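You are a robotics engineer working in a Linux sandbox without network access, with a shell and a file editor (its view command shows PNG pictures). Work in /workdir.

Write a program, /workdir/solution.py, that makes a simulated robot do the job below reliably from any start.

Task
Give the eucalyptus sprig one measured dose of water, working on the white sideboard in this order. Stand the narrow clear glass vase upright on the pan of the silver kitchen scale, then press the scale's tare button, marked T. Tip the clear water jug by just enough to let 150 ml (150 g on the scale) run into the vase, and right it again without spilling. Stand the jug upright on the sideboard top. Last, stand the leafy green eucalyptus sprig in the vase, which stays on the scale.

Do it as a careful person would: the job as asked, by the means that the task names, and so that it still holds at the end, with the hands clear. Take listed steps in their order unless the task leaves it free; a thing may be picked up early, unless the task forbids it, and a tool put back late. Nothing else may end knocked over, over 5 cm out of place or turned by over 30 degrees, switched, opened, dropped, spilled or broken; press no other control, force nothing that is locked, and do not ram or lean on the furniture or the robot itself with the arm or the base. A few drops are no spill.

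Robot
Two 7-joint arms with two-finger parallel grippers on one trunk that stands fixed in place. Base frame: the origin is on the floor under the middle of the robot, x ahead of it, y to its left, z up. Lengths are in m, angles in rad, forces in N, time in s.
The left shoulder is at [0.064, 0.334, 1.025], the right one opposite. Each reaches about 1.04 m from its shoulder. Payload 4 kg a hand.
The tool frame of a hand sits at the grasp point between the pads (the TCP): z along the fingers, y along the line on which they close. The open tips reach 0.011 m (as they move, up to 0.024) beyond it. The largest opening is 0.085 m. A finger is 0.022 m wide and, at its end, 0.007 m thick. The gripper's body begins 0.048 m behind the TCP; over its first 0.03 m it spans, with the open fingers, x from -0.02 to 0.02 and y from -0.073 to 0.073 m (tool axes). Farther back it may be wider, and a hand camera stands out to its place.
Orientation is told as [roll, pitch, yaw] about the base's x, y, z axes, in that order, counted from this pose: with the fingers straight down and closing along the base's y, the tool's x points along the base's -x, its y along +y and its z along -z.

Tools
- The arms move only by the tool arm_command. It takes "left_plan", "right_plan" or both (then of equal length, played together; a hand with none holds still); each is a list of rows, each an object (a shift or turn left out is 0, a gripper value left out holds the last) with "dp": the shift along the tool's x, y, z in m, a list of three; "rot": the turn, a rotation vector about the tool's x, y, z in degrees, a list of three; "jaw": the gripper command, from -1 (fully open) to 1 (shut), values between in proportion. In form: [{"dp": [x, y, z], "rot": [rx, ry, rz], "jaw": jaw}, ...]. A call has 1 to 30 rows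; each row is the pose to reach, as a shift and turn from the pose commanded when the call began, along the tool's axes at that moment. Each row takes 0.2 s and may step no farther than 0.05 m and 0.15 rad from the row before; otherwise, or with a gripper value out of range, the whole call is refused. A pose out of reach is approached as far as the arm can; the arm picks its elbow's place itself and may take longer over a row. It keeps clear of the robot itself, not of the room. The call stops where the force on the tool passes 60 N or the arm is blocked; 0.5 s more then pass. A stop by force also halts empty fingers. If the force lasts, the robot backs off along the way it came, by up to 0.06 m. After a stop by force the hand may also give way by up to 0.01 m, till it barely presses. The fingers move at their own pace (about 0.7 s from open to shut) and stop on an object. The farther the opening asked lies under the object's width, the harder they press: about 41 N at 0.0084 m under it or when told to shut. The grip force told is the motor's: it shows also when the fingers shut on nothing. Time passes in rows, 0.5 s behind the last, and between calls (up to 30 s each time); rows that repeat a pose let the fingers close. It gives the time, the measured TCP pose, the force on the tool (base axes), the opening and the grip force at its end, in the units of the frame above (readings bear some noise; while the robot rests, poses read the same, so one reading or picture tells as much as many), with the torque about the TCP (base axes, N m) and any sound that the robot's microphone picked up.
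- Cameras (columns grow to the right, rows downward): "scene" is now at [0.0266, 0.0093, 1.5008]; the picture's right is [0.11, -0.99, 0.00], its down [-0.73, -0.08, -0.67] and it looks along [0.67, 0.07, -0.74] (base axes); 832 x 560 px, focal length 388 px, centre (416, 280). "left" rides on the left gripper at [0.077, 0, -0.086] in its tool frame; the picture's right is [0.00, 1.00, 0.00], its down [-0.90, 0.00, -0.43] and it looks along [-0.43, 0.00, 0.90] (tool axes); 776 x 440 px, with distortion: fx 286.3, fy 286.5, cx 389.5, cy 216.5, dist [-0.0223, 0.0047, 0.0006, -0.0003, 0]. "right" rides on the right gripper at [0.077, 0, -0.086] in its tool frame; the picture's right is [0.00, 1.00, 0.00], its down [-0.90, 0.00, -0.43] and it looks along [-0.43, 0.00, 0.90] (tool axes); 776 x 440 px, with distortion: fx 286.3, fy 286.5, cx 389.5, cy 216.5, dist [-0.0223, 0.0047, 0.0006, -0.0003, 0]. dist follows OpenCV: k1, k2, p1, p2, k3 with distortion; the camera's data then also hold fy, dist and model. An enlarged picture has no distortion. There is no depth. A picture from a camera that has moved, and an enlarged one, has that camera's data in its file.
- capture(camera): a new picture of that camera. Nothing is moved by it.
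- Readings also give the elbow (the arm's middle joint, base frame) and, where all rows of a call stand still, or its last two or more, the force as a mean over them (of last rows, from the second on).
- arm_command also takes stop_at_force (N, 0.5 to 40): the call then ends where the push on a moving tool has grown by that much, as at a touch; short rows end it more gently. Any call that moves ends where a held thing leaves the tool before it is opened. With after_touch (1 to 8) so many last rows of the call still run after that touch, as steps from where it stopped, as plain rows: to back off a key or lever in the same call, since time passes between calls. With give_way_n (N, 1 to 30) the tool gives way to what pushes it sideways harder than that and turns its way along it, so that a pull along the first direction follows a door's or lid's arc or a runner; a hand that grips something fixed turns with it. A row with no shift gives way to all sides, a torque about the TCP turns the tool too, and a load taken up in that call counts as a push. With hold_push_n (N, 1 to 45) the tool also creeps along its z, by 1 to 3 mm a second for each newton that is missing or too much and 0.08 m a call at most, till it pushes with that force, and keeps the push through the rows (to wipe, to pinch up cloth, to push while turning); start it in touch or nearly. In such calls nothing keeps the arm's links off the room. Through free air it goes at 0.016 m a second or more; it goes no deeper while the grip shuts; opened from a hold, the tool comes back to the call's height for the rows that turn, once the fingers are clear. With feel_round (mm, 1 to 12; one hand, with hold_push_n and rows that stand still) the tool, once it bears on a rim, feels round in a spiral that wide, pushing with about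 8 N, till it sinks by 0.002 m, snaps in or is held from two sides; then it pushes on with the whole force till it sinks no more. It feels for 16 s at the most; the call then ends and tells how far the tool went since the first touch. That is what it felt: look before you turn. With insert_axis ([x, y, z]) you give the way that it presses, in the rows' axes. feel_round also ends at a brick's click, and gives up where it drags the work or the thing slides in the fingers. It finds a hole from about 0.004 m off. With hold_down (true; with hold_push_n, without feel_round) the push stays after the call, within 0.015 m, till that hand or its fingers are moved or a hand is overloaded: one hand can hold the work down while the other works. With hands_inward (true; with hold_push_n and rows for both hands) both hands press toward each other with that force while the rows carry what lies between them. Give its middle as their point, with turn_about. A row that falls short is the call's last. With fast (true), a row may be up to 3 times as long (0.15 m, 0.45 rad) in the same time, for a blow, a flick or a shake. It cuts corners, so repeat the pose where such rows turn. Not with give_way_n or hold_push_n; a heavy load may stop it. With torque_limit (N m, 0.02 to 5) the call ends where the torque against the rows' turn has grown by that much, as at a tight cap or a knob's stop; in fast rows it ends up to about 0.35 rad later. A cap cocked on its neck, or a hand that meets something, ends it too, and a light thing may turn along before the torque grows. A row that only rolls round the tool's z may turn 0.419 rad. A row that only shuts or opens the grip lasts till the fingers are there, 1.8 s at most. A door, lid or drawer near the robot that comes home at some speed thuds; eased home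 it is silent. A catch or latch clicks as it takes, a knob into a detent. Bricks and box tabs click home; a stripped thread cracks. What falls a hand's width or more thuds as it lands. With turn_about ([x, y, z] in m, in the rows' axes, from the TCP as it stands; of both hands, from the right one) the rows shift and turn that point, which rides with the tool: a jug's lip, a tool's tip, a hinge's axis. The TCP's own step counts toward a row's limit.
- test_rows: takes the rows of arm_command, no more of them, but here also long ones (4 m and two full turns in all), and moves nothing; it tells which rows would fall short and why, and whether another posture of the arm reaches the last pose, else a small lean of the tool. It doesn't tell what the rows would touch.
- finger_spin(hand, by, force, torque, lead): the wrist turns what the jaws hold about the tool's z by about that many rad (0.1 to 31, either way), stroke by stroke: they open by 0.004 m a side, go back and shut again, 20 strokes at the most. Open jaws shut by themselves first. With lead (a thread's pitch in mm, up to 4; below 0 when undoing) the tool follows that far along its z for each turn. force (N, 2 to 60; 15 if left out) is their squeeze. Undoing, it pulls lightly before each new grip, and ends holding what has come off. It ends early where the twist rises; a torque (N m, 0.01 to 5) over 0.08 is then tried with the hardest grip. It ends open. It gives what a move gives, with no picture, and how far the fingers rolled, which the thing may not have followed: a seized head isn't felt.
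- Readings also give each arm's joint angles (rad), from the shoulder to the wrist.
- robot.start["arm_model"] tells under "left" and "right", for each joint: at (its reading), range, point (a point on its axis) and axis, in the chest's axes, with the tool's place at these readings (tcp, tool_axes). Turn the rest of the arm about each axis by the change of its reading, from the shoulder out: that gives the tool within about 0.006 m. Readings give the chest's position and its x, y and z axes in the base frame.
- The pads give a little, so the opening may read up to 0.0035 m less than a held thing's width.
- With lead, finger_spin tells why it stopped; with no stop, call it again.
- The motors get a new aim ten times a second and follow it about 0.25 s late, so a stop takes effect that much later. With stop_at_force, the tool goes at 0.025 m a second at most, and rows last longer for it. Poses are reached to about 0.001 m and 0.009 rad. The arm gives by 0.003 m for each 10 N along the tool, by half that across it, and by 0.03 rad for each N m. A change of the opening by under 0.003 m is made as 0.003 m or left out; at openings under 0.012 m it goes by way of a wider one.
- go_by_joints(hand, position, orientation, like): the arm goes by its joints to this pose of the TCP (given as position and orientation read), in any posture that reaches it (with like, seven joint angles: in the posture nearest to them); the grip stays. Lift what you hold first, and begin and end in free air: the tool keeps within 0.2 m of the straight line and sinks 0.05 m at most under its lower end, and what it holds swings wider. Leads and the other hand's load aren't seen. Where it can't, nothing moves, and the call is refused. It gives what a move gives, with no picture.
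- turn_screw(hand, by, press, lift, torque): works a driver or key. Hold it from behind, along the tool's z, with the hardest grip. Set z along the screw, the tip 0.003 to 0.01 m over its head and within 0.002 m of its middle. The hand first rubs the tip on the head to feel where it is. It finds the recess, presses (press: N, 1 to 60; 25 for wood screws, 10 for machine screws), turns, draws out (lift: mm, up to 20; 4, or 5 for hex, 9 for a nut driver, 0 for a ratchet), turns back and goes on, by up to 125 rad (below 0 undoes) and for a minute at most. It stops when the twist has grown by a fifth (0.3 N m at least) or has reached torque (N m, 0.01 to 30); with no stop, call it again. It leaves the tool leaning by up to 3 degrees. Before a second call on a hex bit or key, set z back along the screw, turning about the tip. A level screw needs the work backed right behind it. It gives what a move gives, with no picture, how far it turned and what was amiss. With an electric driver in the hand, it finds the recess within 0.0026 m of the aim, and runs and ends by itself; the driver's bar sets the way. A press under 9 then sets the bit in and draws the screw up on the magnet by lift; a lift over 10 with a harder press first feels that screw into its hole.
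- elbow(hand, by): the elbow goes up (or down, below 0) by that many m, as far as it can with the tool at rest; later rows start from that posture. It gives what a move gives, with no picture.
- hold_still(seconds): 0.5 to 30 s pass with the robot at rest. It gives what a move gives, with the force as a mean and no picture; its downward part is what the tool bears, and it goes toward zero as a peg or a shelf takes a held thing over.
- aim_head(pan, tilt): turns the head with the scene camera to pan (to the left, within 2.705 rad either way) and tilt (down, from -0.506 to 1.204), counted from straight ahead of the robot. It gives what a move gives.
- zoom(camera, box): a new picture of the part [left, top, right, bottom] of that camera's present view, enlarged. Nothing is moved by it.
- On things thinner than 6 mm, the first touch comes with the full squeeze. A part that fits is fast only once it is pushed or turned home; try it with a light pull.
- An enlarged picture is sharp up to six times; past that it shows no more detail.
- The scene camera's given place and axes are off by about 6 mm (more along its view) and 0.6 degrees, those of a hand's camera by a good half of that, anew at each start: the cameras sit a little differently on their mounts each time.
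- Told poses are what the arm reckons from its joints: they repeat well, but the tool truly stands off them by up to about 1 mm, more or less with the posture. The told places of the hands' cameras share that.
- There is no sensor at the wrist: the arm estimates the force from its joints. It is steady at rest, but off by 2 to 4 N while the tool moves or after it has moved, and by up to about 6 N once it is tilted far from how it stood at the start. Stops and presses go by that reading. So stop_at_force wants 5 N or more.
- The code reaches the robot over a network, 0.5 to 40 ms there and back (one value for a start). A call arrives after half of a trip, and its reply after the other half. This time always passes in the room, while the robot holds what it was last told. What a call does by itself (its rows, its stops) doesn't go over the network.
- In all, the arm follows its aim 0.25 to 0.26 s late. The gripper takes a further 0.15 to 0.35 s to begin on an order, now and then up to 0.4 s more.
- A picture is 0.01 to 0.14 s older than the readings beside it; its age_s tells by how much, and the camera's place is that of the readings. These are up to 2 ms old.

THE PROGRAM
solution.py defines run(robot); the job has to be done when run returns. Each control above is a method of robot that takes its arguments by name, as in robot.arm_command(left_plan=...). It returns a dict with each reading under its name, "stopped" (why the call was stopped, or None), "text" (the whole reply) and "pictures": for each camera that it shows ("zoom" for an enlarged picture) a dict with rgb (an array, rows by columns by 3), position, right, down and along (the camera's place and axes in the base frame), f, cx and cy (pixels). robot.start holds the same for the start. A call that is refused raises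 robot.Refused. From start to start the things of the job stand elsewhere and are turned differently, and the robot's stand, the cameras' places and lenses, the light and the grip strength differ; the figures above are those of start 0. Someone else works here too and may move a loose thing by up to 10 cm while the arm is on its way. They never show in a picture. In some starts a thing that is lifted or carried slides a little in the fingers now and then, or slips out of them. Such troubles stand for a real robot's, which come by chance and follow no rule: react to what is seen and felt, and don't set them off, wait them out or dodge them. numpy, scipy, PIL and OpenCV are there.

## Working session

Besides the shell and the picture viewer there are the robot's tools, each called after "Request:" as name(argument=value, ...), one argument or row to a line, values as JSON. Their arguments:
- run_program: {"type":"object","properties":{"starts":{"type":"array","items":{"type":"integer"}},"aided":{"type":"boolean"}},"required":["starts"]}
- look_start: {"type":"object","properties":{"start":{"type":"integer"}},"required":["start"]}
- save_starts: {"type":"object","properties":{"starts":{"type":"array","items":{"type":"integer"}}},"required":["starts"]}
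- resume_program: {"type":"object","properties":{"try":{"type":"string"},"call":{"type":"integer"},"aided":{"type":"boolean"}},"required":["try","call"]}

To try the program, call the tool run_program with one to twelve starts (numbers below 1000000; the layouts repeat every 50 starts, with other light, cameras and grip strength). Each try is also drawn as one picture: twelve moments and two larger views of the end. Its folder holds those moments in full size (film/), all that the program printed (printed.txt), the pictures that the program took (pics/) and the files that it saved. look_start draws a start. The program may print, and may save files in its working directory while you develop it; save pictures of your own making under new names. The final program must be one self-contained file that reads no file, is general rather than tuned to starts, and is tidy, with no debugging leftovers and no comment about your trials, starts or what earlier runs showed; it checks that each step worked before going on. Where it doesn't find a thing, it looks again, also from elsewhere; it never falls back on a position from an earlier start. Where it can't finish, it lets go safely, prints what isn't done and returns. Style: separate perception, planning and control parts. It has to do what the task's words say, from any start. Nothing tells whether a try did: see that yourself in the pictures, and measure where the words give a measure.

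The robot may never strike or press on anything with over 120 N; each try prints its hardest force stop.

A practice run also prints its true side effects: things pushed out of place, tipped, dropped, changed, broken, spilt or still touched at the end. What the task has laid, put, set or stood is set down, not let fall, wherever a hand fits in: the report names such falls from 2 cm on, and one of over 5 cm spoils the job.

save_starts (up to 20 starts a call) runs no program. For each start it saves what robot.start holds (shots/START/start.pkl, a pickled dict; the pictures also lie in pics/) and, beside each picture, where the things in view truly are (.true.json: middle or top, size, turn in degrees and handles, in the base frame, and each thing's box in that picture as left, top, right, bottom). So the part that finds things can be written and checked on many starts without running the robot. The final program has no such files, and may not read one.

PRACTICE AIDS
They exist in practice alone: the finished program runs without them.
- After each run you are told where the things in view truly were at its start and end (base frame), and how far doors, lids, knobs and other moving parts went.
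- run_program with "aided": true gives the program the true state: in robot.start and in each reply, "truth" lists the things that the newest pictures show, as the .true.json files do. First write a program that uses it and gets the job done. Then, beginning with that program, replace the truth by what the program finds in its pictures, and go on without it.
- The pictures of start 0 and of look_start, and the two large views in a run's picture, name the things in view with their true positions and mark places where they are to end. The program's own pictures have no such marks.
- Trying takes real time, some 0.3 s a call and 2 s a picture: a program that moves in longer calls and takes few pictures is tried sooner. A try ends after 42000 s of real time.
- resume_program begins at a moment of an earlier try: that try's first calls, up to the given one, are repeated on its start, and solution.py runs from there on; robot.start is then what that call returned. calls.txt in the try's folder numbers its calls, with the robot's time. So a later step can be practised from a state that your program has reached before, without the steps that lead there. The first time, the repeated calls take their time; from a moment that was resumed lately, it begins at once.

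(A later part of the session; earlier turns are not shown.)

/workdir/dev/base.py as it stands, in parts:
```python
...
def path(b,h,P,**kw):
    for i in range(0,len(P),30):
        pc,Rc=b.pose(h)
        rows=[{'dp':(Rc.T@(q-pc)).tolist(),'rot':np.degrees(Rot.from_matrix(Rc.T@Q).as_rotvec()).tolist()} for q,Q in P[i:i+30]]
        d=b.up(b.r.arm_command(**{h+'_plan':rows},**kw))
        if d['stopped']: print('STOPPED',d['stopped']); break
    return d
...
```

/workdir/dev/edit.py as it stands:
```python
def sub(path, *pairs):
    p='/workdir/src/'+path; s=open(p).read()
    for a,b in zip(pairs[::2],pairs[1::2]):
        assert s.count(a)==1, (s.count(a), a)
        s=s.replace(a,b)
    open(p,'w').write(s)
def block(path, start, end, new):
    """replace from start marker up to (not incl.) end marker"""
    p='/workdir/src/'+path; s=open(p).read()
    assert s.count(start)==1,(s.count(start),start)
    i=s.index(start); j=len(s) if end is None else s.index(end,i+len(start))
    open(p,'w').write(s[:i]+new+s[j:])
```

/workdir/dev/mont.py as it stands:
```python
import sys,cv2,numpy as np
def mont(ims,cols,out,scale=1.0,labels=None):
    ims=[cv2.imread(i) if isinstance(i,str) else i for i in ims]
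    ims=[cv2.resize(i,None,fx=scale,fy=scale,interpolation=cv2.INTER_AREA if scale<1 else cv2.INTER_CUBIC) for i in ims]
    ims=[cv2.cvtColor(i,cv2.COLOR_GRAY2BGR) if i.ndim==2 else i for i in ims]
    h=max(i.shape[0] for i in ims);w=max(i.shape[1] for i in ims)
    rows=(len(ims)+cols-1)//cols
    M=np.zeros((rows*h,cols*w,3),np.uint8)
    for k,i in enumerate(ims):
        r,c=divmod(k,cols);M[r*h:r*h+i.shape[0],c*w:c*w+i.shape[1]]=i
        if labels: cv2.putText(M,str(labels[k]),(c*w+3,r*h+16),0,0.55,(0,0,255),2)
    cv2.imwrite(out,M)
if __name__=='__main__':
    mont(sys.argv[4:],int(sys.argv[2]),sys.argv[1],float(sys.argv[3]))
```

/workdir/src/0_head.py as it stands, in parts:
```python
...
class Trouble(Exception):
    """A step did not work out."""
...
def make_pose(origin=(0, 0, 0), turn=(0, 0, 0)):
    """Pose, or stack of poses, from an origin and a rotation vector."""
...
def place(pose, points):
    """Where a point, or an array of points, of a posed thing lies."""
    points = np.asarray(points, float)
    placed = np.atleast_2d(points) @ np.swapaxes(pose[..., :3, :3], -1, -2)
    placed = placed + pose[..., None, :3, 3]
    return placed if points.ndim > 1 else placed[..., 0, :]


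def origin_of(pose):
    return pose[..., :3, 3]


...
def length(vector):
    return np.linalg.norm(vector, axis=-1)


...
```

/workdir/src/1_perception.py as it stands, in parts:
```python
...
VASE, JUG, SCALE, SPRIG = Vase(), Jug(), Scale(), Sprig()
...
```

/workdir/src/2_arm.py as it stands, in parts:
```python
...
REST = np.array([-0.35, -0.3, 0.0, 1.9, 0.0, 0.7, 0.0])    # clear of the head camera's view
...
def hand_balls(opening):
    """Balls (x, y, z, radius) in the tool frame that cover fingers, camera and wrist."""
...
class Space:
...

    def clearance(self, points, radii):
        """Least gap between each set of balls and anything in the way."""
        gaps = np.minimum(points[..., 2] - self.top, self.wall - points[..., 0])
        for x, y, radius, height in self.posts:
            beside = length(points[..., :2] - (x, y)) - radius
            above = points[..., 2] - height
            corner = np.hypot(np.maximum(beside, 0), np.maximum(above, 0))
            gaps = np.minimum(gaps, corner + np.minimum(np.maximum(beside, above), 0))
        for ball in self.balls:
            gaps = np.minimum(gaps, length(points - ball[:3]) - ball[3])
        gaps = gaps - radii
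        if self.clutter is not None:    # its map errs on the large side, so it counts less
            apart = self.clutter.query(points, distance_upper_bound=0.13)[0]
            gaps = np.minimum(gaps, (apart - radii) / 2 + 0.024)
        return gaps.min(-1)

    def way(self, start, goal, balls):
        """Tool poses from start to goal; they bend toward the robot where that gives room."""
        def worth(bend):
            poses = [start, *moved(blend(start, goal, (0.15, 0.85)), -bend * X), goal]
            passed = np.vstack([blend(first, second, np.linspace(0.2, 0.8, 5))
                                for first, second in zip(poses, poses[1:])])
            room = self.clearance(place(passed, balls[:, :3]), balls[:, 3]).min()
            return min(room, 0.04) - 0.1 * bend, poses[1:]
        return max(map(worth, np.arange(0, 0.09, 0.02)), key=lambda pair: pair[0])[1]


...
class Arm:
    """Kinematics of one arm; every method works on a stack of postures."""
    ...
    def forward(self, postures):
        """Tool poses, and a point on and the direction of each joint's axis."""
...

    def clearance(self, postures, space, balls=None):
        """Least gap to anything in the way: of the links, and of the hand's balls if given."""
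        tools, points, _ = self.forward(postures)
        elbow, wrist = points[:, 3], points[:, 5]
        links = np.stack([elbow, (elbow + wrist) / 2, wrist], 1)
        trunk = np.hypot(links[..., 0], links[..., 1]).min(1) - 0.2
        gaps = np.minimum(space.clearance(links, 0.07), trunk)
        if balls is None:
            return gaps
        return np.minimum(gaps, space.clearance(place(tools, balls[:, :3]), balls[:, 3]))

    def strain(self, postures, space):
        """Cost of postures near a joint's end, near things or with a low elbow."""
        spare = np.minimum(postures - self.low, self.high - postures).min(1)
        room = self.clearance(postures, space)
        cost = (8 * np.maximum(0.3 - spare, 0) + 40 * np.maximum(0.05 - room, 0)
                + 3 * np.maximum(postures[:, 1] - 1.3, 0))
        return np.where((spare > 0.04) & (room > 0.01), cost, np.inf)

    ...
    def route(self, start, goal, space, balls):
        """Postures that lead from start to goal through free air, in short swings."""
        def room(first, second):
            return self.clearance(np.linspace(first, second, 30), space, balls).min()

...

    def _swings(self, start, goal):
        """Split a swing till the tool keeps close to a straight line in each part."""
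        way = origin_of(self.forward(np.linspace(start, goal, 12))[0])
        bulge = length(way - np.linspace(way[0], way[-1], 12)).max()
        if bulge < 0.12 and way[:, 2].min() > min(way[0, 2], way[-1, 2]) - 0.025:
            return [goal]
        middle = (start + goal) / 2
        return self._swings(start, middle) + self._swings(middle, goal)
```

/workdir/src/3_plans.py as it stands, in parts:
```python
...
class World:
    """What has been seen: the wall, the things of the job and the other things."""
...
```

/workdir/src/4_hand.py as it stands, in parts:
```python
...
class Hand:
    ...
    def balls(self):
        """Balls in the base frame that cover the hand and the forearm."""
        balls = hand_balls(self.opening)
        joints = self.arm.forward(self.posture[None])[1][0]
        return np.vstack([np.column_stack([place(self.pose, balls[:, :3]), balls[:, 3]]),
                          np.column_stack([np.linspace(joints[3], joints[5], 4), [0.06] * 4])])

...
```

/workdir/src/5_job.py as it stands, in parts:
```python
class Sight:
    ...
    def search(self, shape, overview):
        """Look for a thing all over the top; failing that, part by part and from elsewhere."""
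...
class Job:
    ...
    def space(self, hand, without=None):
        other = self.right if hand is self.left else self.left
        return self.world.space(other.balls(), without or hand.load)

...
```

View /workdir/runs/025_start6/film/10_235s.png

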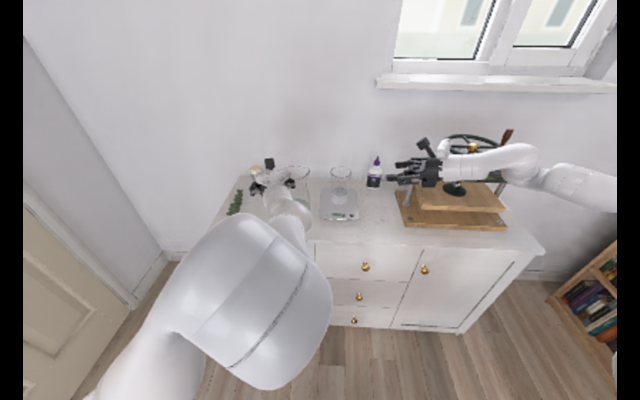

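```bash
cd /workdir && cat dev/edit.py; cat dev/data.py; sed -n 70,85p src/3_plans.py; cat src/1_perception.py
```

```text
def sub(path, *pairs):
    p='/workdir/src/'+path; s=open(p).read()
    for a,b in zip(pairs[::2],pairs[1::2]):
        assert s.count(a)==1, (s.count(a), a)
        s=s.replace(a,b)
    open(p,'w').write(s)
def block(path, start, end, new):
    """replace from start marker up to (not incl.) end marker"""
    p='/workdir/src/'+path; s=open(p).read()
    assert s.count(start)==1,(s.count(start),start)
    i=s.index(start); j=len(s) if end is None else s.index(end,i+len(start))
    open(p,'w').write(s[:i]+new+s[j:])
import sys,glob,pickle,json,os,time
sys.path.insert(0,'/workdir/dev')
for f in sorted(glob.glob('/workdir/src/[0-4]*.py')): exec(compile(open(f).read(),f,'exec'))
exec(open('/workdir/dev/wrap.py').read())
from mont import mont
def load(run):
    ms=sorted(glob.glob(run+'/m*.pkl')); ps=[p for p in sorted(glob.glob(run+'/pics/*.png')) if not os.path.basename(p).startswith('000_')]
    out=[]
    for m,p in zip(ms,ps[len(ps)-len(ms):]):
        d=pickle.load(open(m,'rb')); d['png']=p; d['run']=run; out.append(d)
    return out
def pic(d):
    p=dict(d['pic']); p['rgb']=cv2.imread(d['png'])[...,::-1].copy(); return p
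RUNS=sorted(glob.glob('/workdir/runs/012_*')+glob.glob('/workdir/runs/013_*'))
def pick(camera,kind,tag,runs=None):
    return [d for r in (runs or RUNS) for d in load(r) if (d['camera'],d['kind'],d['tag'])==(camera,kind,tag)]
def undist(p):
    p=dict(p)
    if p.get('dist') is not None:
        K=np.array([[p['f'],0,p['cx']-.5],[0,p['fy'],p['cy']-.5],[0,0,1]]); K2=K.copy(); K2[1,1]=p['f']
        p['rgb']=cv2.undistort(p['rgb'],K,np.array(p['dist'],float),None,K2); p['dist']=None
    return p
def toolpose(st,side):
    return make_pose(st[side+'_position'],Rotation.from_euler('xyz',st[side+'_orientation']).as_rotvec(degrees=True))@make_pose(turn=180*Y)
def pads(tip=.011,back=-.0265,half=.0425,w=.011):
    out=[]
    for s in (-1,1):
        a=[strokes_along(np.array(c)*(1,s,1),n) for c,n in (([(w,half+.001,back),(w,half+.001,tip-.003)],8),([(w-.003,half,tip),(.003-w,half,tip)],8),([(-w,half,tip-.004),(-w,half,back)],8),([(w,half+.0065,back),(w,half+.0015,back)],4))]
        a=np.vstack(a); out.append(a if s>0 else a[::-1])
    return np.vstack(out)
_st=pickle.load(open('/workdir/shots/0/start.pkl','rb'))
MOUNT={s:inverse(toolpose(_st,s))@camera_pose(_st['pictures'][s]) for s in('left','right')}
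_c={}
def corr(run,side):
    if side=='scene': return np.zeros(3)
    if (run,side) not in _c:
        d=pick(side,'capture','rest',[run])[0]; p=undist(pic(d)); T=camera_pose(p)@inverse(MOUNT[side]); v=View(p,origin_of(T)); g=np.arange(-.012,.0121,.002)
        b=best_of(edge(v,-v.light,pads(),.001,.2),T@make_pose(lattice(g,g,g))); b,r=refine(edge(v,-v.light,pads(),.0004,.2),b,.0015,0)
        _c[run,side]=(origin_of(T)-origin_of(b))@v.pose[:3,:3]
    return _c[run,side]
def view(d,point): return View(undist(pic(d)),point,corr(d['run'],d['camera']))
def rectify(v,pose,xr,yr,res=.00025,grid=.01):
    a=np.arange(xr[0],xr[1],res); b=np.arange(yr[1],yr[0],-res)
    P=place(pose,np.stack([*np.meshgrid(a,b),np.zeros((len(b),len(a)))],-1).reshape(-1,3)).reshape(len(b),len(a),3)
    im=np.clip(np.exp(sample(v.colours,v.project(P)))-10,0,255).astype(np.uint8)[...,::-1].copy()
    if grid:
        for x in np.arange(np.ceil(xr[0]/grid),xr[1]/grid):
            U=int(round((x*grid-xr[0])/res))
            if x%2==0: cv2.putText(im,'%d'%round(x*grid*1000),(U-10,12),0,0.4,(0,0,255),1)
            for y in np.arange(np.ceil(yr[0]/grid),yr[1]/grid):
                V=int(round((yr[1]-y*grid)/res)); cv2.circle(im,(U,V),1,(0,0,255) if (x%5==0 or y%5==0) else (255,0,0),-1)
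                if y%2==0: cv2.putText(im,'%d'%round(y*grid*1000),(0,V+4),0,0.4,(0,0,255),1)
    return im
def draw(v,*sets):
    im=np.clip(np.exp(v.colours)-10,0,255).astype(np.uint8)[...,::-1].copy()
    for P,c in zip(sets,[(0,0,255),(0,200,0),(255,0,0),(0,200,255)]):
        for u in v.project(P): cv2.circle(im,(int(u.real*8),int(u.imag*8)),10,c,-1,cv2.LINE_AA,3)
    return im
def vase_plans(world):
    for first, last in lattice(range(-50, 21, 10), (-20, 0)):
        grip = tool_pose(place(world[VASE], VASE_HOLD * Z), first, 25)
        down = tool_pose(world.pan_spot() + VASE_HOLD * Z, last, 25)
        yield Plan({**reach_poses(grip, 0.065, 0.11, 0.06), "down": down,
                    "clear": backed(down, 0.08)}, (abs(first + 15) + abs(first - last)) / 30)


def tare_plans(world):
    for heading, pitch in lattice(range(-30, 31, 15), (50, 60)):
        tips = tool_pose(place(world[SCALE], BUTTON), heading, pitch)
        press = tips @ make_pose((0.009, 0, -0.024))    # the lower edge of the shut tips presses
        yield Plan({"hover": backed(press, 0.1), "before": backed(press, 0.07),
                    "over": moved(press, 0.012 * Z), "press": press},
                   abs(heading + 10) / 30 + (60 - pitch) / 30)

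# ======================================================================================
# Perception: fitting outlines to pictures
# ======================================================================================

def camera_pose(picture):
    pose = make_pose(picture["position"])
    pose[:3, :3] = np.column_stack([picture["right"], picture["down"], picture["along"]])
    return pose


class View:
    """An enlarged picture of what lies round a point. Pixels are complex: column + i row."""

    def __init__(self, picture, point, correction=(0, 0, 0)):
        self.pose = camera_pose(picture) @ make_pose(correction)
        self.focus = picture["f"]
        self.centre = complex(picture["cx"] - 0.5, picture["cy"] - 0.5)
        self.scale = self.focus / place(inverse(self.pose), point)[2]
        self.colours = np.log(picture["rgb"].astype(np.float32) + 10)
        self.light = self.colours @ np.float32([0.3, 0.4, 0.3])
        self.green = self.colours @ np.float32([-0.5, 1.0, -0.5])

    def project(self, points):
        x, y, z = np.moveaxis((points - origin_of(self.pose)) @ self.pose[:3, :3], -1, 0)
        return self.centre + self.focus * (x + 1j * y) / np.maximum(z, 0.01)

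    def shows(self, pixels):
        rows, columns = self.light.shape
        return (np.abs(pixels.real / columns - 0.5) < 0.5) & (np.abs(pixels.imag / rows - 0.5) < 0.5)

    def blurred(self, layer, width):
        return cv2.GaussianBlur(layer, (0, 0), float(np.clip(width * self.scale, 0.6, 15)))

    def across(self, strokes, reach):
        """The pixel in the middle of each stroke, and a step from there to its left."""
        ends = self.project(strokes)
        along = ends[..., 1::2] - ends[..., 0::2]
        depth = np.maximum((strokes[..., ::2, :] - origin_of(self.pose)) @ self.pose[:3, 2], 0.01)
        step = -1j * np.maximum(reach * self.focus / depth, 2) * along / (np.abs(along) + 1e-9)
        return ends[..., 0::2] + along / 2, step


def sample(layer, pixels):
    return cv2.remap(layer, pixels.real.astype(np.float32), pixels.imag.astype(np.float32),
                     cv2.INTER_LINEAR, borderMode=cv2.BORDER_REPLICATE)


def strokes_along(corners, parts=1):
    """A line through the corners as short strokes: start, end, start, end and so on."""
    corners = np.asarray(corners, float)
    points = np.linspace(corners[:-1], corners[1:], parts + 1, axis=1)
    return np.stack([points[:, :-1], points[:, 1:]], 2).reshape(-1, 3)


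def ring(middle, radius, parts):
    return strokes_along(middle + radius * toward(np.linspace(0, 360, parts + 1)))


def evidence(contrast, usual):
    """Mean support, 1 at the most, that the contrasts along an outline give."""
    return (contrast / (np.abs(contrast) + usual)).mean(-1)


def dark_line(view, strokes, reach):
    """Rates poses by how well the strokes lie on a thin dark line."""
    layer = view.blurred(view.light, reach / 3)

    def rate(poses):
        middle, step = view.across(place(poses, strokes), reach)
        beside = np.minimum(sample(layer, middle + step), sample(layer, middle - step))
        return evidence(np.maximum(beside - sample(layer, middle), 0), 0.15)
    return rate


def edge(view, layer, strokes, reach, usual):
    """Rates poses by how much higher the layer is to the left of the strokes."""
    layer = view.blurred(layer, reach)

    def rate(poses):
        middle, step = view.across(place(poses, strokes), reach)
        return evidence(sample(layer, middle + step) - sample(layer, middle - step), usual)
    return rate


def together(*rates):
    return lambda poses: sum(rate(poses) for rate in rates) / len(rates)


def best_of(rate, poses, count=1):
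    ratings = [rate(part) for part in np.array_split(poses, len(poses) // 2000 + 1)]
    return poses[np.argsort(-np.concatenate(ratings))[:count]].squeeze()


def refine(rate, pose, shift, turn, pivot=(0, 0, 0)):
    """The best pose within about this shift and turn along its own axes, and its rating."""
    chance = np.random.default_rng(0)
    middle, spread = np.zeros(6), np.eye(6)
    for _ in range(10):
        changes = middle + chance.normal(size=(300, 6)) @ np.linalg.cholesky(spread).T
        poses = (pose @ make_pose(pivot + changes[:, :3] * shift, changes[:, 3:] * turn)
                 @ make_pose(-np.asarray(pivot)))
        ratings = rate(poses)
        best = np.argsort(0.001 * length(changes) ** 2 - ratings)[:30]
        middle = changes[best].mean(0)
        spread = 0.25 * spread + 0.75 * np.cov(changes[best].T)
    return poses[best[0]], ratings[best[0]]


# ======================================================================================
# Perception: the things
# ======================================================================================

GRAIN = 0.01                    # of the map of the other things on the top


def box(middle, size):
    """The eight corners of a box."""
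    return middle + lattice(*[(-0.5, 0.5)] * 3) * size


def filled(corners, step):
    """Points all through the upright box round these corners."""
    return lattice(*map(np.arange, corners.min(0), corners.max(0) + step / 2, [step] * 3))


class Shape:
    """How a thing is found: first by a mark that looks alike at any turn, then as a whole."""
    name = None
    level = TOP                 # height of its origin
    mark = np.zeros(3)
    bounds = None               # what a close look has to show
    turns = make_pose(turn=np.arange(0, 360, 6)[:, None] * Z)
    candidates = 40             # so many places of the mark are tried at every turn
    reaches = (0.006, 0.003)    # how far beside the outline each round of the search looks
    least = 0.33                # rating under which the thing counts as not seen
    held_bounds = None          # what a look has to show while it is in the hand

    def rate_mark(self, view, reach):
        raise NotImplementedError

    def rate(self, view, reach):
        raise NotImplementedError

    def find(self, view, region):
        """The pose of the thing if its mark is over this level region, else None."""
        turns = make_pose(self.mark) @ self.turns @ make_pose(-self.mark)
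        spots = filled(region, 0.004) - self.mark * (X + Y)
        for reach in self.reaches:
            likely = best_of(self.rate_mark(view, reach), make_pose(spots), self.candidates)
            rate = self.rate(view, reach)
            pose = best_of(rate, (likely[:, None] @ turns).reshape(-1, 4, 4))
            pose, rating = refine(rate, pose, reach / 2, 3 * Z * (len(turns) > 1), self.mark)
            spots = filled(box(place(pose, self.mark) - self.mark, 0.012), 0.001)
        self.rating = rating
        return moved(pose, (region[0, 2] - pose[2, 3]) * Z) if rating > self.least else None

    def find_held(self, view, guess):
        """The pose of the thing, which may have slid and turned in the fingers, else None."""
        raise NotImplementedError


class Vase(Shape):
    """Clear glass hardly shows, but its rim is a dark line."""
    name = "vase"
    mark = (VASE_HEIGHT - 0.001) * Z
    bounds = box(mark, (0.09, 0.09, 0))
    turns = make_pose()[None]

    def rate_mark(self, view, reach):
        return dark_line(view, ring(self.mark, VASE_RIM, 24), reach)

    def rate(self, view, reach):
        return dark_line(view, ring(self.mark, VASE_RIM, 48), reach)


class Jug(Shape):
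    """Found by its rim; the spout tells where the handle is."""
    name = "jug"
    mark = (JUG_HEIGHT - 0.001) * Z
    bounds = held_bounds = box(mark, (0.13, 0.13, 0))
    least = 0.38
    play = lattice((-0.004, 0, 0.004), (-0.004, 0, 0.004), np.arange(-0.024, 0.009, 0.004),
                   (-6, 0, 6), np.arange(-20, 21, 1.5), (-5, -2.5, 0, 2.5, 5))

    def rate_mark(self, view, reach):
        return dark_line(view, ring(self.mark, JUG_RIM, 24), reach)

    def rate(self, view, reach):
        angles = np.linspace(-180, 180, 61)
        radii = JUG_RIM - (LIP[0] + JUG_RIM) * np.exp(-(angles / SPOUT_SPREAD) ** 2)
        return dark_line(view, strokes_along(self.mark - radii[:, None] * toward(angles)), reach)

    def find_held(self, view, guess):
        plays = make_pose(HANDLE + self.play[:, :3], self.play[:, 3:]) @ make_pose(-HANDLE)
        for starts in (guess[None], guess @ plays):
            pose = best_of(self.rate(view, 0.009), starts)
            for reach in (0.007, 0.003):
                pose, rating = refine(self.rate(view, reach), pose, reach / 2, 400 * reach, HANDLE)
            if rating > 0.52:
                break
        self.rating = rating
        return pose if rating > 0.8 * self.least else None


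class Scale(Shape):
    """Found by its black button and the green display beside it."""
    name = "scale"
    level = PAN
    mark = BUTTON * (1, 1, 0.2)
    bounds = box(DISPLAY - 0.017 * Y, (0.03, 0.1, 0))
    candidates = 150
    reaches = (0.005,)
    least = 0.5

    def rate_mark(self, view, reach):
        return edge(view, -view.light, ring(self.mark, BUTTON_RADIUS, 12), reach / 3, 0.4)

    def rate_display(self, view, reach):
        frame = strokes_along(box(DISPLAY, DISPLAY_SIZE)[[0, 4, 6, 2, 0]], 8)
        return edge(view, view.green, frame, reach / 4, 0.04)

    def rate(self, view, reach):
        return together(self.rate_mark(view, reach), self.rate_display(view, reach))


class Sprig(Shape):
    """Found by its green leaves and dark stem, lying on either face."""
    name = "sprig"
    level = SPRIG_LEVEL
    mark = -2 * LEAF_SPACING * X
    bounds = box(-0.086 * X, (0.28, 0.07, 0))
    held_bounds = STEM
    turns = np.vstack([Shape.turns, Shape.turns @ make_pose(turn=180 * X)])
    candidates = 600
    reaches = (0.004,)
    least = 0.38

    def rate_mark(self, view, reach):
        green = view.blurred(view.green, reach)
        beside = ring(self.mark, 0.05, 6)[::2]
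        return lambda poses: np.median(
            sample(green, view.project(place(poses, [self.mark])))
            - sample(green, view.project(place(poses, beside))), axis=-1)

    def rate(self, view, reach):
        outline = strokes_along(LEAVES, 2)
        return together(edge(view, view.green, outline, reach, 0.08),
                        edge(view, -view.light, outline, reach, 0.4),
                        dark_line(view, strokes_along(STEM, 5), 1.5 * reach))

    def find_held(self, view, guess):
        stem = dark_line(view, strokes_along(STEM, 20), 0.007)
        beyond = dark_line(view, strokes_along([STEM[0], 1.25 * STEM[0] - STEM[1] / 4], 5), 0.007)
        pose = best_of(stem, guess @ make_pose(turn=np.arange(-35, 35, 0.4)[:, None] * Y))
        pose, rating = refine(lambda poses: stem(poses) - beyond(poses) / 8, pose, 0.008 * X, Y)
        self.rating = rating
        return pose if rating > 0.55 else None


VASE, JUG, SCALE, SPRIG = Vase(), Jug(), Scale(), Sprig()


def find_pads(view, tool):
    """The shift, along the camera's axes, that puts the open fingers where the view shows them."""
    sides = np.array([[(11, 43.5, -26.5), (11, 43.5, 8)], [(8, 42.5, 11), (-8, 42.5, 11)],
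                      [(-11, 42.5, 7), (-11, 42.5, -26.5)], [(11, 49, -26.5), (11, 44, -26.5)]])
    pad = np.vstack([strokes_along(side / 1000, 7) for side in sides])
    pads = np.vstack([pad, pad[::-1] * (1, -1, 1)])
    shifts = make_pose(filled(box(0, 0.024), 0.002))
    seen = best_of(edge(view, -view.light, pads, 0.001, 0.2), tool @ shifts)
    seen, rating = refine(edge(view, -view.light, pads, 0.0004, 0.2), seen, 0.0015, 0)
    return (origin_of(tool) - origin_of(seen)) @ view.pose[:3, :3] * (rating > 0.55)


def find_wall(view):
    """The x of the wall, from the dark gap behind the sideboard."""
    gap_line = strokes_along([-0.3 * Y, 0.3 * Y], 40)
    trials = lattice(np.arange(0.85, 1.25, 0.003), [0], [TOP], np.arange(-3, 3.1, 0.5))
    poses = make_pose(trials[:, :3], trials[:, 3:] * Z)
    return best_of(dark_line(view, gap_line, 0.012), poses)[0, 3]


def find_clutter(views, region):
    """Points of the dark or coloured things on the top: what no view shows to be white."""
    spots = filled(region, GRAIN)
    points = spots[:, None] + np.arange(0.025, 0.36, GRAIN)[:, None] * Z
    solid, witnesses = np.ones(points.shape[:2], bool), np.zeros(points.shape[:2])
    for view in views:
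        top = view.project(spots)
        tint = view.colours - np.median(sample(view.colours, top[view.shows(top)][None]), 1)
        shade = tint.mean(-1)
        marked = np.uint8((shade < -0.6) | (length(tint - shade[..., None]) > 0.15))
        marked = cv2.dilate(cv2.erode(marked, np.ones((4, 4))), np.ones((13, 13)))
        pixels = view.project(points)
        solid &= (sample(marked, pixels) > 0) | ~view.shows(pixels)
        witnesses += view.shows(pixels)
    solid &= witnesses > 1
    solid &= solid[:, :4].any(1, keepdims=True)
    return points[np.logical_or.accumulate(solid[:, ::-1], 1)[:, ::-1]]


# ======================================================================================
# Perception: the display
# ======================================================================================

DOT = 0.000275                  # size of a pixel of the straightened display
CELL = (40, 55)                 # width and height of a digit's cell in these pixels
UNIT = 62                       # width of the " g" behind the digits
LINE = 65                       # height of the text, down to the tail of the g
SIGNS = "0123456789-"
FONT = """
|  .::.     ..     ....    ..:.      ...  .::::.   ....   ......   ....    ..:.          |
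| :++++.  .+++    :++++:  :++++:    .++:  ++++++  .++++: .++++++. :+::+:  :+++#:         |
|.++ .++ .+:++   .++. ++..++  ++.   +++: .+:      ++. ::      :+ .+:  :+..++..++         |
|.#:  ++. . ++    ..  :+. .   ++.  :+.+: .+: .   .+:         .+: .+:  :+..#:  :#.        |
|.#:  :#.   ++       .++    .:+:  .+..+: .+++++. .+::+:.     ++   :+::+: .#:  :#:        |
|.#:  :#.   ++      .++.    +#+.  +: .+: .++::++..++::++    :+.   .++++.  ++::+#:        |
|.#:  :#.   ++     .++.     ..++.:+. .+:      :#:.#:  :#.   ++   .+:  :+. .+++:#:    ++++|
|.#:  +#.   ++    .++.    ..  :#:++++++++ .   :#:.+:  :#:  .+:   :+:  .+:     :#.    ++++|
| ++..++    ++.   ++.    .#+..+#:....:+:..#+..+#. ++. ++.  :+.   .+:  :+. ++ .++         |
| :#+#+. .++##++..##++++: +####+     .+:  +####:  .+++#:   ++.    ++++++  :####:         |
|  .::.   .::::...::::::.  .::.       ..   .::.    .::.    ..      .::.    .::.          |
"""


def sign_cells(view, scale):
    """The ink of each sign before the unit, with a margin; none if the text is partly hidden."""
    scale, _ = refine(SCALE.rate_display(view, 0.003), scale, 0.002, Z, DISPLAY)
    rows, columns = DOT * np.mgrid[-40:41, -103:104][..., None]
    face = sample(view.blurred(view.light, DOT),
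                  view.project(place(scale, DISPLAY - rows * X - columns * Y)))
    darkest, paper = np.percentile(face, (2, 70))
    ink = np.clip((paper - face) / max(paper - darkest, 0.2), 0, 1).astype(np.float32)
    left, top, width, height = cv2.boundingRect(cv2.medianBlur(np.uint8(ink > 0.5), 5))
    if not 45 < height < 78 or abs(2 * left + width - ink.shape[1]) > 14:
        return []
    text = cv2.resize(ink[top:top + height, left:left + width], (width * LINE // height, LINE))
    ends = range(text.shape[1] - UNIT, 10, -CELL[0])[::-1]
    text = np.pad(text, ((6, 0), (CELL[0] + 7, 0)))
    return [text[:CELL[1] + 8, end:end + CELL[0] + 14] for end in ends]


def read_display(view, scale):
    """The grams that the display shows, or None."""
    shades = [[" .:+#".find(mark) for mark in line.strip("|")] for line in FONT.strip().split("\n")]
    signs = [cv2.resize(sign, CELL) for sign in np.hsplit(np.float32(shades), len(SIGNS))]
    text = ""
    for cell in sign_cells(view, scale):
        likeness = [cv2.matchTemplate(cell, sign, cv2.TM_CCOEFF_NORMED).max() for sign in signs]
        text += SIGNS[np.argmax(likeness)] if max(likeness) > 0.8 else "?"
    return int(text) if text.removeprefix("-").isdigit() else None
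```

```bash
cd /workdir && cat > /tmp/e.py <<'E'
exec(open('/workdir/dev/edit.py').read())
block('2_arm.py','    def clearance(self, points, radii):','    def way(self','''    def gaps(self, points, radii):
        """The gaps between each set of balls and the top, the wall and each thing in the way."""
        distances = [points[..., 2] - self.top, self.wall - points[..., 0]]
        for x, y, radius, height in self.posts:
            beside = length(points[..., :2] - (x, y)) - radius
            above = points[..., 2] - height
            corner = np.hypot(np.maximum(beside, 0), np.maximum(above, 0))
            distances.append(corner + np.minimum(np.maximum(beside, above), 0))
        distances += [length(points - ball[:3]) - ball[3] for ball in self.balls]
        gaps = [distance - radii for distance in distances]
        if self.clutter is not None:    # its map errs on the large side, so it counts less
            distance = self.clutter.query(points, distance_upper_bound=0.14)[0]
            gaps.append((distance - radii) / 2 + 0.024)
        return np.stack(gaps, -1).min(-2)

    def clearance(self, points, radii):
        return self.gaps(points, radii).min(-1)

''')
block('2_arm.py','    def clearance(self, postures, space, balls=None):','    def strain(self','''    def gaps(self, postures, space, balls=None):
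        """The gaps of the links to the trunk and to all in the way, and of any balls given."""
        tools, points, _ = self.forward(postures)
        elbow, wrist = points[:, 3], points[:, 5]
        links = np.stack([elbow, (elbow + wrist) / 2, wrist], 1)
        gaps = [length(links[..., :2]).min(1) - 0.2, space.gaps(links, 0.07)]
        if balls is not None:
            gaps.append(space.gaps(place(tools, balls[:, :3]), balls[:, 3]))
        return np.column_stack(gaps)

''')
sub('2_arm.py','room = self.clearance(postures, space)','room = self.gaps(postures, space).min(1)')
block('2_arm.py','        def room(first, second):','    def _swings(self','''        chance = np.random.default_rng(0)
        vias = start + chance.uniform(size=(300, 7)) * (goal - start)
        vias[:, :4] += chance.uniform(size=(300, 1)) * (REST[:4] - vias[:, :4])
        vias = np.clip(vias + chance.normal(0, 0.2, vias.shape), self.low + 0.1, self.high - 0.1)
        vias = vias[np.argsort(length(vias - start) + length(vias - goal))]
        ways = [np.array([start, goal]), *(np.array([start, via, goal]) for via in vias)]
        for (room, growth), way in itertools.product(((0.05, 0.06), (0.03, 0)), ways):
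            if self._is_free(way, space, balls, room, growth):
                return [stage for ends in zip(way, way[1:]) for stage in self._swings(*ends)]
        raise Trouble("there is no free way for the arm")

    def _is_free(self, way, space, balls, room, growth):
        """Whether each gap is this roomy, or grows by so much a rad from a tighter end."""
        postures = np.linspace(way[:-1], way[1:], 30, axis=1).reshape(-1, 7)
        gaps = self.gaps(postures, space, balls)
        from_ends = np.abs(postures[:, None] - postures[[0, -1]]).max(-1, keepdims=True)
        wanted = (gaps[[0, -1]] - 0.006 + growth * from_ends).min(1)
        return np.all(gaps >= np.minimum(wanted, room))

''')
E
python3 /tmp/e.py; grep -n "clearance" src/*.py; cat > /tmp/a.py <<'E'
exec(open('/workdir/dev/data.py').read())
L=Arm(_st,'left')
q0=np.array([1.35, 0.69, 1.1, 1.98, -1.4, -0.42, 0.52]); q1=np.array([0.24, 1.02, 1.14, 0.94, -1.11, 1.19, 0.52])
w=World(1.09,{JUG:make_pose((.79,.15,.82),117*Z),VASE:make_pose((.865,-.027,.838))})
sp=w.space(()); t=time.time()
r=L.route(q0,q1,sp,hand_balls(.064)); print(np.round(r,2),time.time()-t)
Q=np.vstack([np.linspace(a,b,8) for a,b in zip([q0]+r,r)]); T,P,_=L.forward(Q)
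for q,t in zip(Q,T): print(origin_of(t).round(3),t[:3,2].round(2),L.gaps(q[None],sp,hand_balls(.064))[0,1:].min().round(3))
E
python3 /tmp/a.py
```

```text
src/2_arm.py:47:    def clearance(self, points, radii):
src/2_arm.py:56:            room = self.clearance(place(passed, balls[:, :3]), balls[:, 3]).min()
src/2_arm.py:150:            room = things.clearance(place(poses, balls[:, :3]), balls[:, 3]).min()
src/3_plans.py:145:        room = space.clearance(handle, 0.018).min()
src/3_plans.py:192:            free = World(world.wall, {JUG: jug}).space(()).clearance(picking, balls[:, 3])
[[ 0.68  0.75  1.15  1.26 -1.36  0.19  0.58]
 [ 0.24  1.02  1.14  0.94 -1.11  1.19  0.52]] 0.005797147750854492
[0.659 0.211 1.084] [ 0.89  0.37 -0.25] 0.064
[0.7   0.219 1.102] [ 0.9   0.35 -0.25] 0.063
[0.738 0.231 1.123] [ 0.91  0.33 -0.25] 0.083
[0.775 0.248 1.147] [ 0.92  0.32 -0.24] 0.108
[0.808 0.267 1.173] [ 0.93  0.3  -0.23] 0.133
[0.836 0.29  1.201] [ 0.94  0.28 -0.21] 0.159
[0.861 0.315 1.228] [ 0.94  0.26 -0.2 ] 0.189
[0.881 0.342 1.255] [ 0.95  0.25 -0.18] 0.182
[0.881 0.342 1.255] [ 0.95  0.25 -0.18] 0.182
[0.893 0.346 1.215] [ 0.94  0.2  -0.29] 0.172
[0.897 0.353 1.173] [ 0.9   0.16 -0.4 ] 0.169
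[0.895 0.365 1.129] [ 0.85  0.13 -0.51] 0.148
[0.886 0.38  1.084] [ 0.77  0.11 -0.63] 0.13
[0.869 0.397 1.041] [ 0.68  0.08 -0.73] 0.118
[0.845 0.416 1.001] [ 0.57  0.06 -0.82] 0.11
[0.814 0.436 0.964] [ 0.44  0.04 -0.9 ] 0.115
```

```bash
cd /workdir && for r in 025_start2 025_start4; do grep -E '> (weight|tip_by|held jug)' runs/$r/log.txt | awk '/held jug/{for(i=1;i<=NF;i++) if($i=="tip") tip=$(i+1); next} /weight/{printf "\n%s %s", $4, $3} /tip_by/{printf " tip=%s by %s", tip, $3}' | awk '$2>0' | paste - - - | column -t; echo; done
```

```text
bash: column: command not found
bash: column: command not found
```

```bash
cd /workdir && cat > dev/pourlog.py <<'E'
import re,sys
def pourlog(run):
    out=[]
    for l in open(f'/workdir/runs/{run}/log.txt'):
        if m:=re.search(r'> weight (-?\d+) t=([\d.]+)',l): out.append(dict(t=float(m[2]),g=int(m[1]),tip=None,by=0,sh=''))
        elif (m:=re.search(r'> held jug.* tip ([-\d.]+)',l)) and out: out[-1]['tip']=float(m[1])
        elif (m:=re.search(r'> tip_by ([-\d.]+) (.*)',l)) and out: out[-1]['by']+=float(m[1]); out[-1]['sh']='*' if re.search('[1-9]',m[2]) else ''
        elif '## stand_jug' in l: break
    return out
if __name__=='__main__':
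  for r in sys.argv[1:]:
    o=pourlog(r); i=max(k for k,d in enumerate(o) if d['g']<=0); o=o[i-2:]
    print(r,' | '.join(f"{d['t']-o[0]['t']:.1f} {d['g']}g {d['tip'] or ''} {d['by']:+.2f}{d['sh']}" for d in o))
E
python3 dev/pourlog.py 025_start2 025_start4 025_start7
```

```text
025_start2 0.0 0g 72.9 +1.50 | 0.8 0g 74.6 +1.50 | 1.7 0g 75.9 +1.50 | 2.5 9g 77.2 -0.42 | 3.3 18g 77.0 -0.42 | 4.2 24g 76.5 +0.17 | 5.0 26g 76.4 +0.84 | 5.9 25g 77.2 +1.50 | 6.7 29g 78.7 +0.41 | 7.5 44g 79.2 -1.22 | 8.3 58g 78.0 -1.10 | 9.2 60g 77.6 +0.89 | 10.0 62g 77.3 +0.84 | 10.8 62g 78.4 +1.50 | 11.7 66g 79.7 +0.50 | 12.5 79g 80.6 -0.97 | 13.3 92g 79.7 -0.97 | 14.1 96g 78.9 +0.41 | 14.9 97g 78.8 +1.11 | 15.8 98g 80.1 +1.14 | 16.6 104g 81.3 +0.05 | 17.4 117g 81.2 -0.97 | 18.3 126g 80.4 -0.36 | 19.1 127g 79.9 +0.98 | 20.1 124g 80.7 +1.50 | 20.9 125g 82.0 +1.06 | 21.9 139g 83.6 -1.38 | 22.8 155g  -6.00 | 25.0 159g  +0.00 | 26.4 159g  +0.00
025_start4 0.0 0g 71.5 +1.50 | 0.9 0g 73.1 +1.50 | 1.8 0g 74.6 +1.50 | 2.8 5g 76.1 +0.41 | 3.7 17g 76.6 -0.66 | 4.8 24g 76.1 +0.21 | 5.7 26g 76.2 +0.89 | 6.6 29g 76.9 +0.68 | 7.5 38g 77.4 -0.27 | 8.4 48g 77.7 -0.40 | 9.6 54g 77.0 +0.41 | 10.5 56g 77.4 +0.89 | 11.6 61g 78.2 +0.48 | 12.6 71g 78.5 -0.27 | 13.5 78g 78.6 +0.01 | 14.4 83g 78.5 +0.33 | 15.3 87g 78.5 +0.50 | 16.4 92g 79.1 +0.48 | 18.1 103g 79.5 +0.19 | 19.0 111g 79.7 -0.13 | 19.9 116g 79.8 +0.33 | 20.8 121g 80.3 +0.33 | 21.8 126g 80.1 +0.32 | 22.7 131g  +0.00 | 23.8 138g  +0.00 | 24.9 144g 80.6 -0.53 | 25.8 147g  +0.00 | 26.9 144g 80.4 +0.70 | 27.9 145g 80.7 +0.26 | 28.8 147g  +0.00 | 29.9 151g  -6.00 | 32.3 154g  +0.00 | 33.7 154g  +0.00
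025_start7 0.0 0g 69.5 +1.50 | 1.6 0g 71.1 +1.50 | 2.4 0g 72.5 +1.50 | 3.3 5g 74.1 +0.33 | 4.1 16g 74.4 -0.70 | 5.1 26g 73.4 -0.27 | 5.9 30g 73.6 +0.41 | 6.8 31g 73.2 +1.14 | 7.6 32g 74.6 +1.11 | 8.4 40g 76.0 -0.27 | 9.3 55g 75.9 -1.01 | 10.1 65g 74.9 -0.56 | 11.0 68g 74.1 +0.68 | 11.8 68g 74.3 +1.50 | 12.6 66g 75.8 +1.50 | 13.4 80g 77.5 -1.10 | 14.3 97g 76.6 -1.24 | 15.1 101g 75.9 +0.41 | 16.0 104g 75.8 +0.68 | 17.0 102g 76.6 +1.50 | 17.9 105g 77.9 +0.68 | 18.7 115g 78.4 -0.56 | 19.5 125g 78.2 -0.61 | 20.4 133g 77.6 -0.52 | 22.0 136g  +0.00 | 23.1 137g 77.5 +0.63 | 24.1 137g 77.3 +1.00 | 24.9 138g  +0.00 | 26.0 144g 78.4 -0.53 | 27.0 149g  -6.00 | 29.3 151g  +0.00 | 30.7 151g  +0.00
```

```bash
cd /workdir && cat > dev/fitpour.py <<'E'
import sys,numpy as np,glob,os
sys.path.insert(0,'/workdir/dev')
from pourlog import pourlog
from scipy.optimize import least_squares
runs=[os.path.basename(r) for r in sorted(glob.glob('/workdir/runs/025_*'))]
D=[]
for r in runs:
    o=pourlog(r); i=max(k for k,d in enumerate(o) if d['g']<=0); D.append(o[i-3:])
def sim(o,th0,K,c,p,delay,tau,imp,back):
    t=np.array([d['t'] for d in o]); by=np.array([d['by'] for d in o]); dt=.05
    T=np.arange(t[0],t[-1]+.1,dt)
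    cmd=sum(b*np.clip((T-(tn-(.7 if abs(b)<3.5 else 2.1))-delay)/.25,0,1) for b,tn in zip(by[:-1],t[1:]))
    poured=0;R=[];rd=0;th=0
    for x in cmd:
        th=min(max(th,x-back),x+back)
        E=max(K*(th-th0)-poured,0); f=c*(E/25)**p; poured+=f*dt; rd+=(poured+imp*f-rd)*dt/tau; R.append(rd)
    return np.interp(t,T,R)
def res(x):
    n=len(D); return np.concatenate([sim(o,x[i],x[n+i],*x[2*n:])-[d['g'] for d in o] for i,o in enumerate(D)])
n=len(D); s=least_squares(res,[4]*n+[22]*n+[4.5,1.5,.4,.3,.2,.1],diff_step=1e-3,loss='soft_l1')
print(s.x.round(2),np.std(res(s.x)))
for i in (1,2): print(np.round(sim(D[i],s.x[i],s.x[n+i],*s.x[2*n:])).astype(int).tolist()); print([d['g'] for d in D[i]])
E
timeout 500 python3 dev/fitpour.py; grep -h -i -E "spil|ml" runs/02[345]_*/printed.txt | head
```

```text
[ 3.46  3.58  3.73  3.99  2.97  3.53 22.16 22.09 22.1  22.05 22.24 22.12
  4.93  1.85  0.3   0.28  0.2  -0.  ] 4.358966117763031
[0, 0, 0, 1, 7, 16, 20, 21, 25, 35, 50, 58, 59, 59, 61, 69, 82, 91, 92, 92, 94, 101, 111, 116, 117, 118, 125, 141, 152, 153, 153]
[0, 0, 0, 0, 9, 18, 24, 26, 25, 29, 44, 58, 60, 62, 62, 66, 79, 92, 96, 97, 98, 104, 117, 126, 127, 124, 125, 139, 155, 159, 159]
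[0, 0, 0, 1, 6, 17, 27, 29, 34, 43, 51, 56, 58, 63, 72, 79, 82, 86, 91, 101, 107, 112, 115, 120, 125, 131, 135, 137, 138, 139, 142, 146, 147, 147]
[0, 0, 0, 0, 5, 17, 24, 26, 29, 38, 48, 54, 56, 61, 71, 78, 83, 87, 92, 103, 111, 116, 121, 126, 131, 138, 144, 147, 144, 145, 147, 151, 154, 154]
```

```bash
cd /workdir && sed -i 's/\*x\[2\*n:\])-/*x[2*n:],0)-/; s/\*s.x\[2\*n:\]))/*s.x[2*n:],0))/; s/,.2,.1\],diff_step=1e-3,loss=.soft_l1.)/,.2],diff_step=1e-4,x_scale="jac")/' dev/fitpour.py && timeout 500 python3 dev/fitpour.py
```

```text
[ 3.58  3.56  4.    4.34  3.21  3.74 22.88 23.19 23.89 24.2  24.13 24.62
  5.51  1.43  0.5   0.05 -0.03] 1.7235834351438393
[0, 0, 0, 0, 4, 15, 21, 23, 26, 33, 47, 59, 61, 61, 63, 69, 81, 93, 96, 96, 97, 103, 113, 122, 123, 123, 128, 142, 157, 159, 159]
[0, 0, 0, 0, 9, 18, 24, 26, 25, 29, 44, 58, 60, 62, 62, 66, 79, 92, 96, 97, 98, 104, 117, 126, 127, 124, 125, 139, 155, 159, 159]
[0, 0, 0, 0, 3, 13, 24, 27, 30, 39, 48, 55, 57, 62, 70, 79, 83, 87, 93, 103, 110, 115, 119, 124, 130, 137, 142, 145, 145, 145, 149, 153, 156, 156]
[0, 0, 0, 0, 5, 17, 24, 26, 29, 38, 48, 54, 56, 61, 71, 78, 83, 87, 92, 103, 111, 116, 121, 126, 131, 138, 144, 147, 144, 145, 147, 151, 154, 154]
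```

```bash
cd /workdir && cat > dev/simpour.py <<'E'
import numpy as np,itertools
def trial(ctl,rng,verbose=False):
    K=rng.uniform(18,27); c=rng.uniform(4.5,6.5); p=1.45; delay=rng.uniform(.4,.65); imp=rng.uniform(0,3); th0=rng.uniform(3,5)
    S=dict(t=0,poured=0,f=0); ev=[]
    def adv(T):
        for _ in range(int(T/.05)):
            S['t']+=.05; th=sum(b*min(max((S['t']-t-delay)/.25,0),1) for t,b in ev[-4:])+sum(b for t,b in ev[:-4])
            E=max(K*(th-th0)-S['poured'],0); S['f']=c*(E/25)**p; S['poured']+=S['f']*.05
    class P:
        n=0; err=0
        def weight(s):
            s.n+=1; g=round(S['poured']+(imp+rng.normal(0,1))*(S['f']>1)); t=S['t']; adv(rng.uniform(.05,.3) if rng.random()<.93 else .9); return t,g
        def tip(s,b):
            e=rng.normal(0,.12); ev.append((S['t'],b+e-s.err)); s.err=e; adv(.7 if abs(b)<3.5 else .9)
        def wait(s,T): adv(T+.5)
    P=P()
    for k in range(5):
        ctl(P,verbose); P.tip(-6); P.wait(2); P.n+=2
        if S['poured']>=147: break
    return S['poured'],P.n,k
def old(P,v):
    H=[]
    for _ in range(120):
        H.append(P.weight()); (then,e),(now,g)=H[-2:][0],H[-1]; flow=(g-e)/max(now-then,.1)
        if 150-g<=max(flow,0)*.7: return
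        step=np.clip((min(160-g,36)-(max(flow,0)/.0365)**(2/3))/23,-4,1.5)
        if flow>1 and 150-g<20 and step>-.5: P.wait(.5); continue
        P.tip(step)
def make(cruise,slow,gain,taper,stop,seek,span=3,lead=0):
    def new(P,v):
        H=[]
        for _ in range(120):
            H.append(P.weight()); (then,e),(now,g)=H[-span:][0],H[-1]; flow=max(g-e,0)/max(now-then,.1); miss=150-g
            if miss<=flow*stop: return
            want=np.clip(miss/taper,slow,cruise)
            if g<H[0][1]+2: step=np.clip(miss/30,.4,seek)
            else: step=(np.clip((miss-lead)/taper,0,cruise)*.85+gain*(want-flow))/23
            if v: print(g,round(step,2),end=' | ')
            P.tip(step)
    return new
def ev(ctl,N=150):
    rng=np.random.default_rng(0); R=np.array([trial(ctl,rng) for _ in range(N)])
    return f'mean {R[:,0].mean():.1f} sd {R[:,0].std():.1f} min {R[:,0].min():.0f} max {R[:,0].max():.0f} reads {R[:,1].mean():.0f} again {(R[:,2]>0).mean():.2f}'
if __name__=='__main__':
    print('old',ev(old))
    for a in [(8,2,1,5,.7,1.5,3,15),(8,2,1.5,5,.7,1.5,3,15),(8,2,2,5,.7,1.5,3,15),(8,2,1.5,5,.7,1.5,2,15),(8,2,1.5,5,.7,1.5,3,0),(8,2,1,7,.7,1.5,3,0),(8,2,1,7,.4,1.5,3,0),(8,1.5,1,8,.4,1.5,3,0),(8,1.5,.5,8,.4,1.5,3,0),(8,1.5,1.5,8,.4,1.5,3,0)]:
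        print(a,ev(make(*a)),flush=True)
    trial(make(8,1.5,1,8,.4,1.5,3,0),np.random.default_rng(1),True)
E
timeout 500 python3 dev/simpour.py
```

```text
old mean 150.6 sd 2.6 min 147 max 158 reads 37 again 0.23
(8, 2, 1, 5, 0.7, 1.5, 3, 15) mean 149.4 sd 1.3 min 147 max 153 reads 42 again 0.10
(8, 2, 1.5, 5, 0.7, 1.5, 3, 15) mean 149.6 sd 1.5 min 147 max 155 reads 43 again 0.20
(8, 2, 2, 5, 0.7, 1.5, 3, 15) mean 149.4 sd 1.4 min 147 max 154 reads 42 again 0.17
(8, 2, 1.5, 5, 0.7, 1.5, 2, 15) mean 149.4 sd 1.4 min 147 max 155 reads 46 again 0.33
(8, 2, 1.5, 5, 0.7, 1.5, 3, 0) mean 149.7 sd 1.7 min 147 max 155 reads 38 again 0.18
(8, 2, 1, 7, 0.7, 1.5, 3, 0) mean 149.3 sd 1.4 min 147 max 154 reads 40 again 0.16
(8, 2, 1, 7, 0.4, 1.5, 3, 0) mean 149.8 sd 1.3 min 147 max 153 reads 40 again 0.11
(8, 1.5, 1, 8, 0.4, 1.5, 3, 0) mean 149.7 sd 1.3 min 147 max 153 reads 43 again 0.07
(8, 1.5, 0.5, 8, 0.4, 1.5, 3, 0) mean 149.6 sd 1.2 min 147 max 154 reads 40 again 0.07
(8, 1.5, 1.5, 8, 0.4, 1.5, 3, 0) mean 149.7 sd 1.2 min 147 max 153 reads 44 again 0.07
0 1.5 | 0 1.5 | 0 1.5 | 3 0.56 | 6 0.48 | 11 0.43 | 18 0.33 | 29 0.15 | 32 0.25 | 40 0.33 | 47 0.27 | 54 0.26 | 59 0.27 | 68 0.26 | 74 0.25 | 80 0.33 | 87 0.32 | 93 0.26 | 97 0.28 | 106 0.11 | 114 -0.06 | 118 0.01 | 121 0.09 | 124 0.08 | 127 0.06 | 129 0.09 | 132 0.06 | 135 -0.01 | 136 0.02 | 135 0.15 | 138 0.07 | 141 -0.06 | 140 0.06 | 142 0.08 | 141 0.08 | 144 0.03 | 145 -0.02 | 145 0.06 | 145 0.09 | 
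```

```bash
cd /workdir && cat > /tmp/a.py <<'E'
import sys; sys.path.insert(0,'/workdir/dev')
from simpour import *
def mk(slow,taper,stop,cruise=8):
    def new(P,v):
        H=[]
        for _ in range(120):
            H.append(P.weight()); (then,e),(now,g)=H[-3:][0],H[-1]; flow=max(g-e,0)/max(now-then,.1); miss=150-g
            if miss<=flow*stop: return
            if g<H[0][1]+2: step=np.clip(miss/30,.4,1.5)
            else: step=(1.85*np.clip(miss/taper,slow,cruise)-flow)/23
            P.tip(step)
    return new
for a in [(1.5,7,.3),(2,7,.3),(2,7,.5),(2.5,7,.5),(2,7,.3,10)]: print(a,ev(mk(*a),300),flush=True)
E
timeout 500 python3 /tmp/a.py
```

```text
(1.5, 7, 0.3) mean 149.8 sd 1.4 min 147 max 154 reads 39 again 0.04
(2, 7, 0.3) mean 150.4 sd 1.6 min 147 max 156 reads 37 again 0.03
(2, 7, 0.5) mean 150.0 sd 1.7 min 147 max 157 reads 38 again 0.08
(2.5, 7, 0.5) mean 150.3 sd 1.7 min 147 max 155 reads 36 again 0.06
(2, 7, 0.3, 10) mean 150.3 sd 1.6 min 147 max 155 reads 35 again 0.03
```

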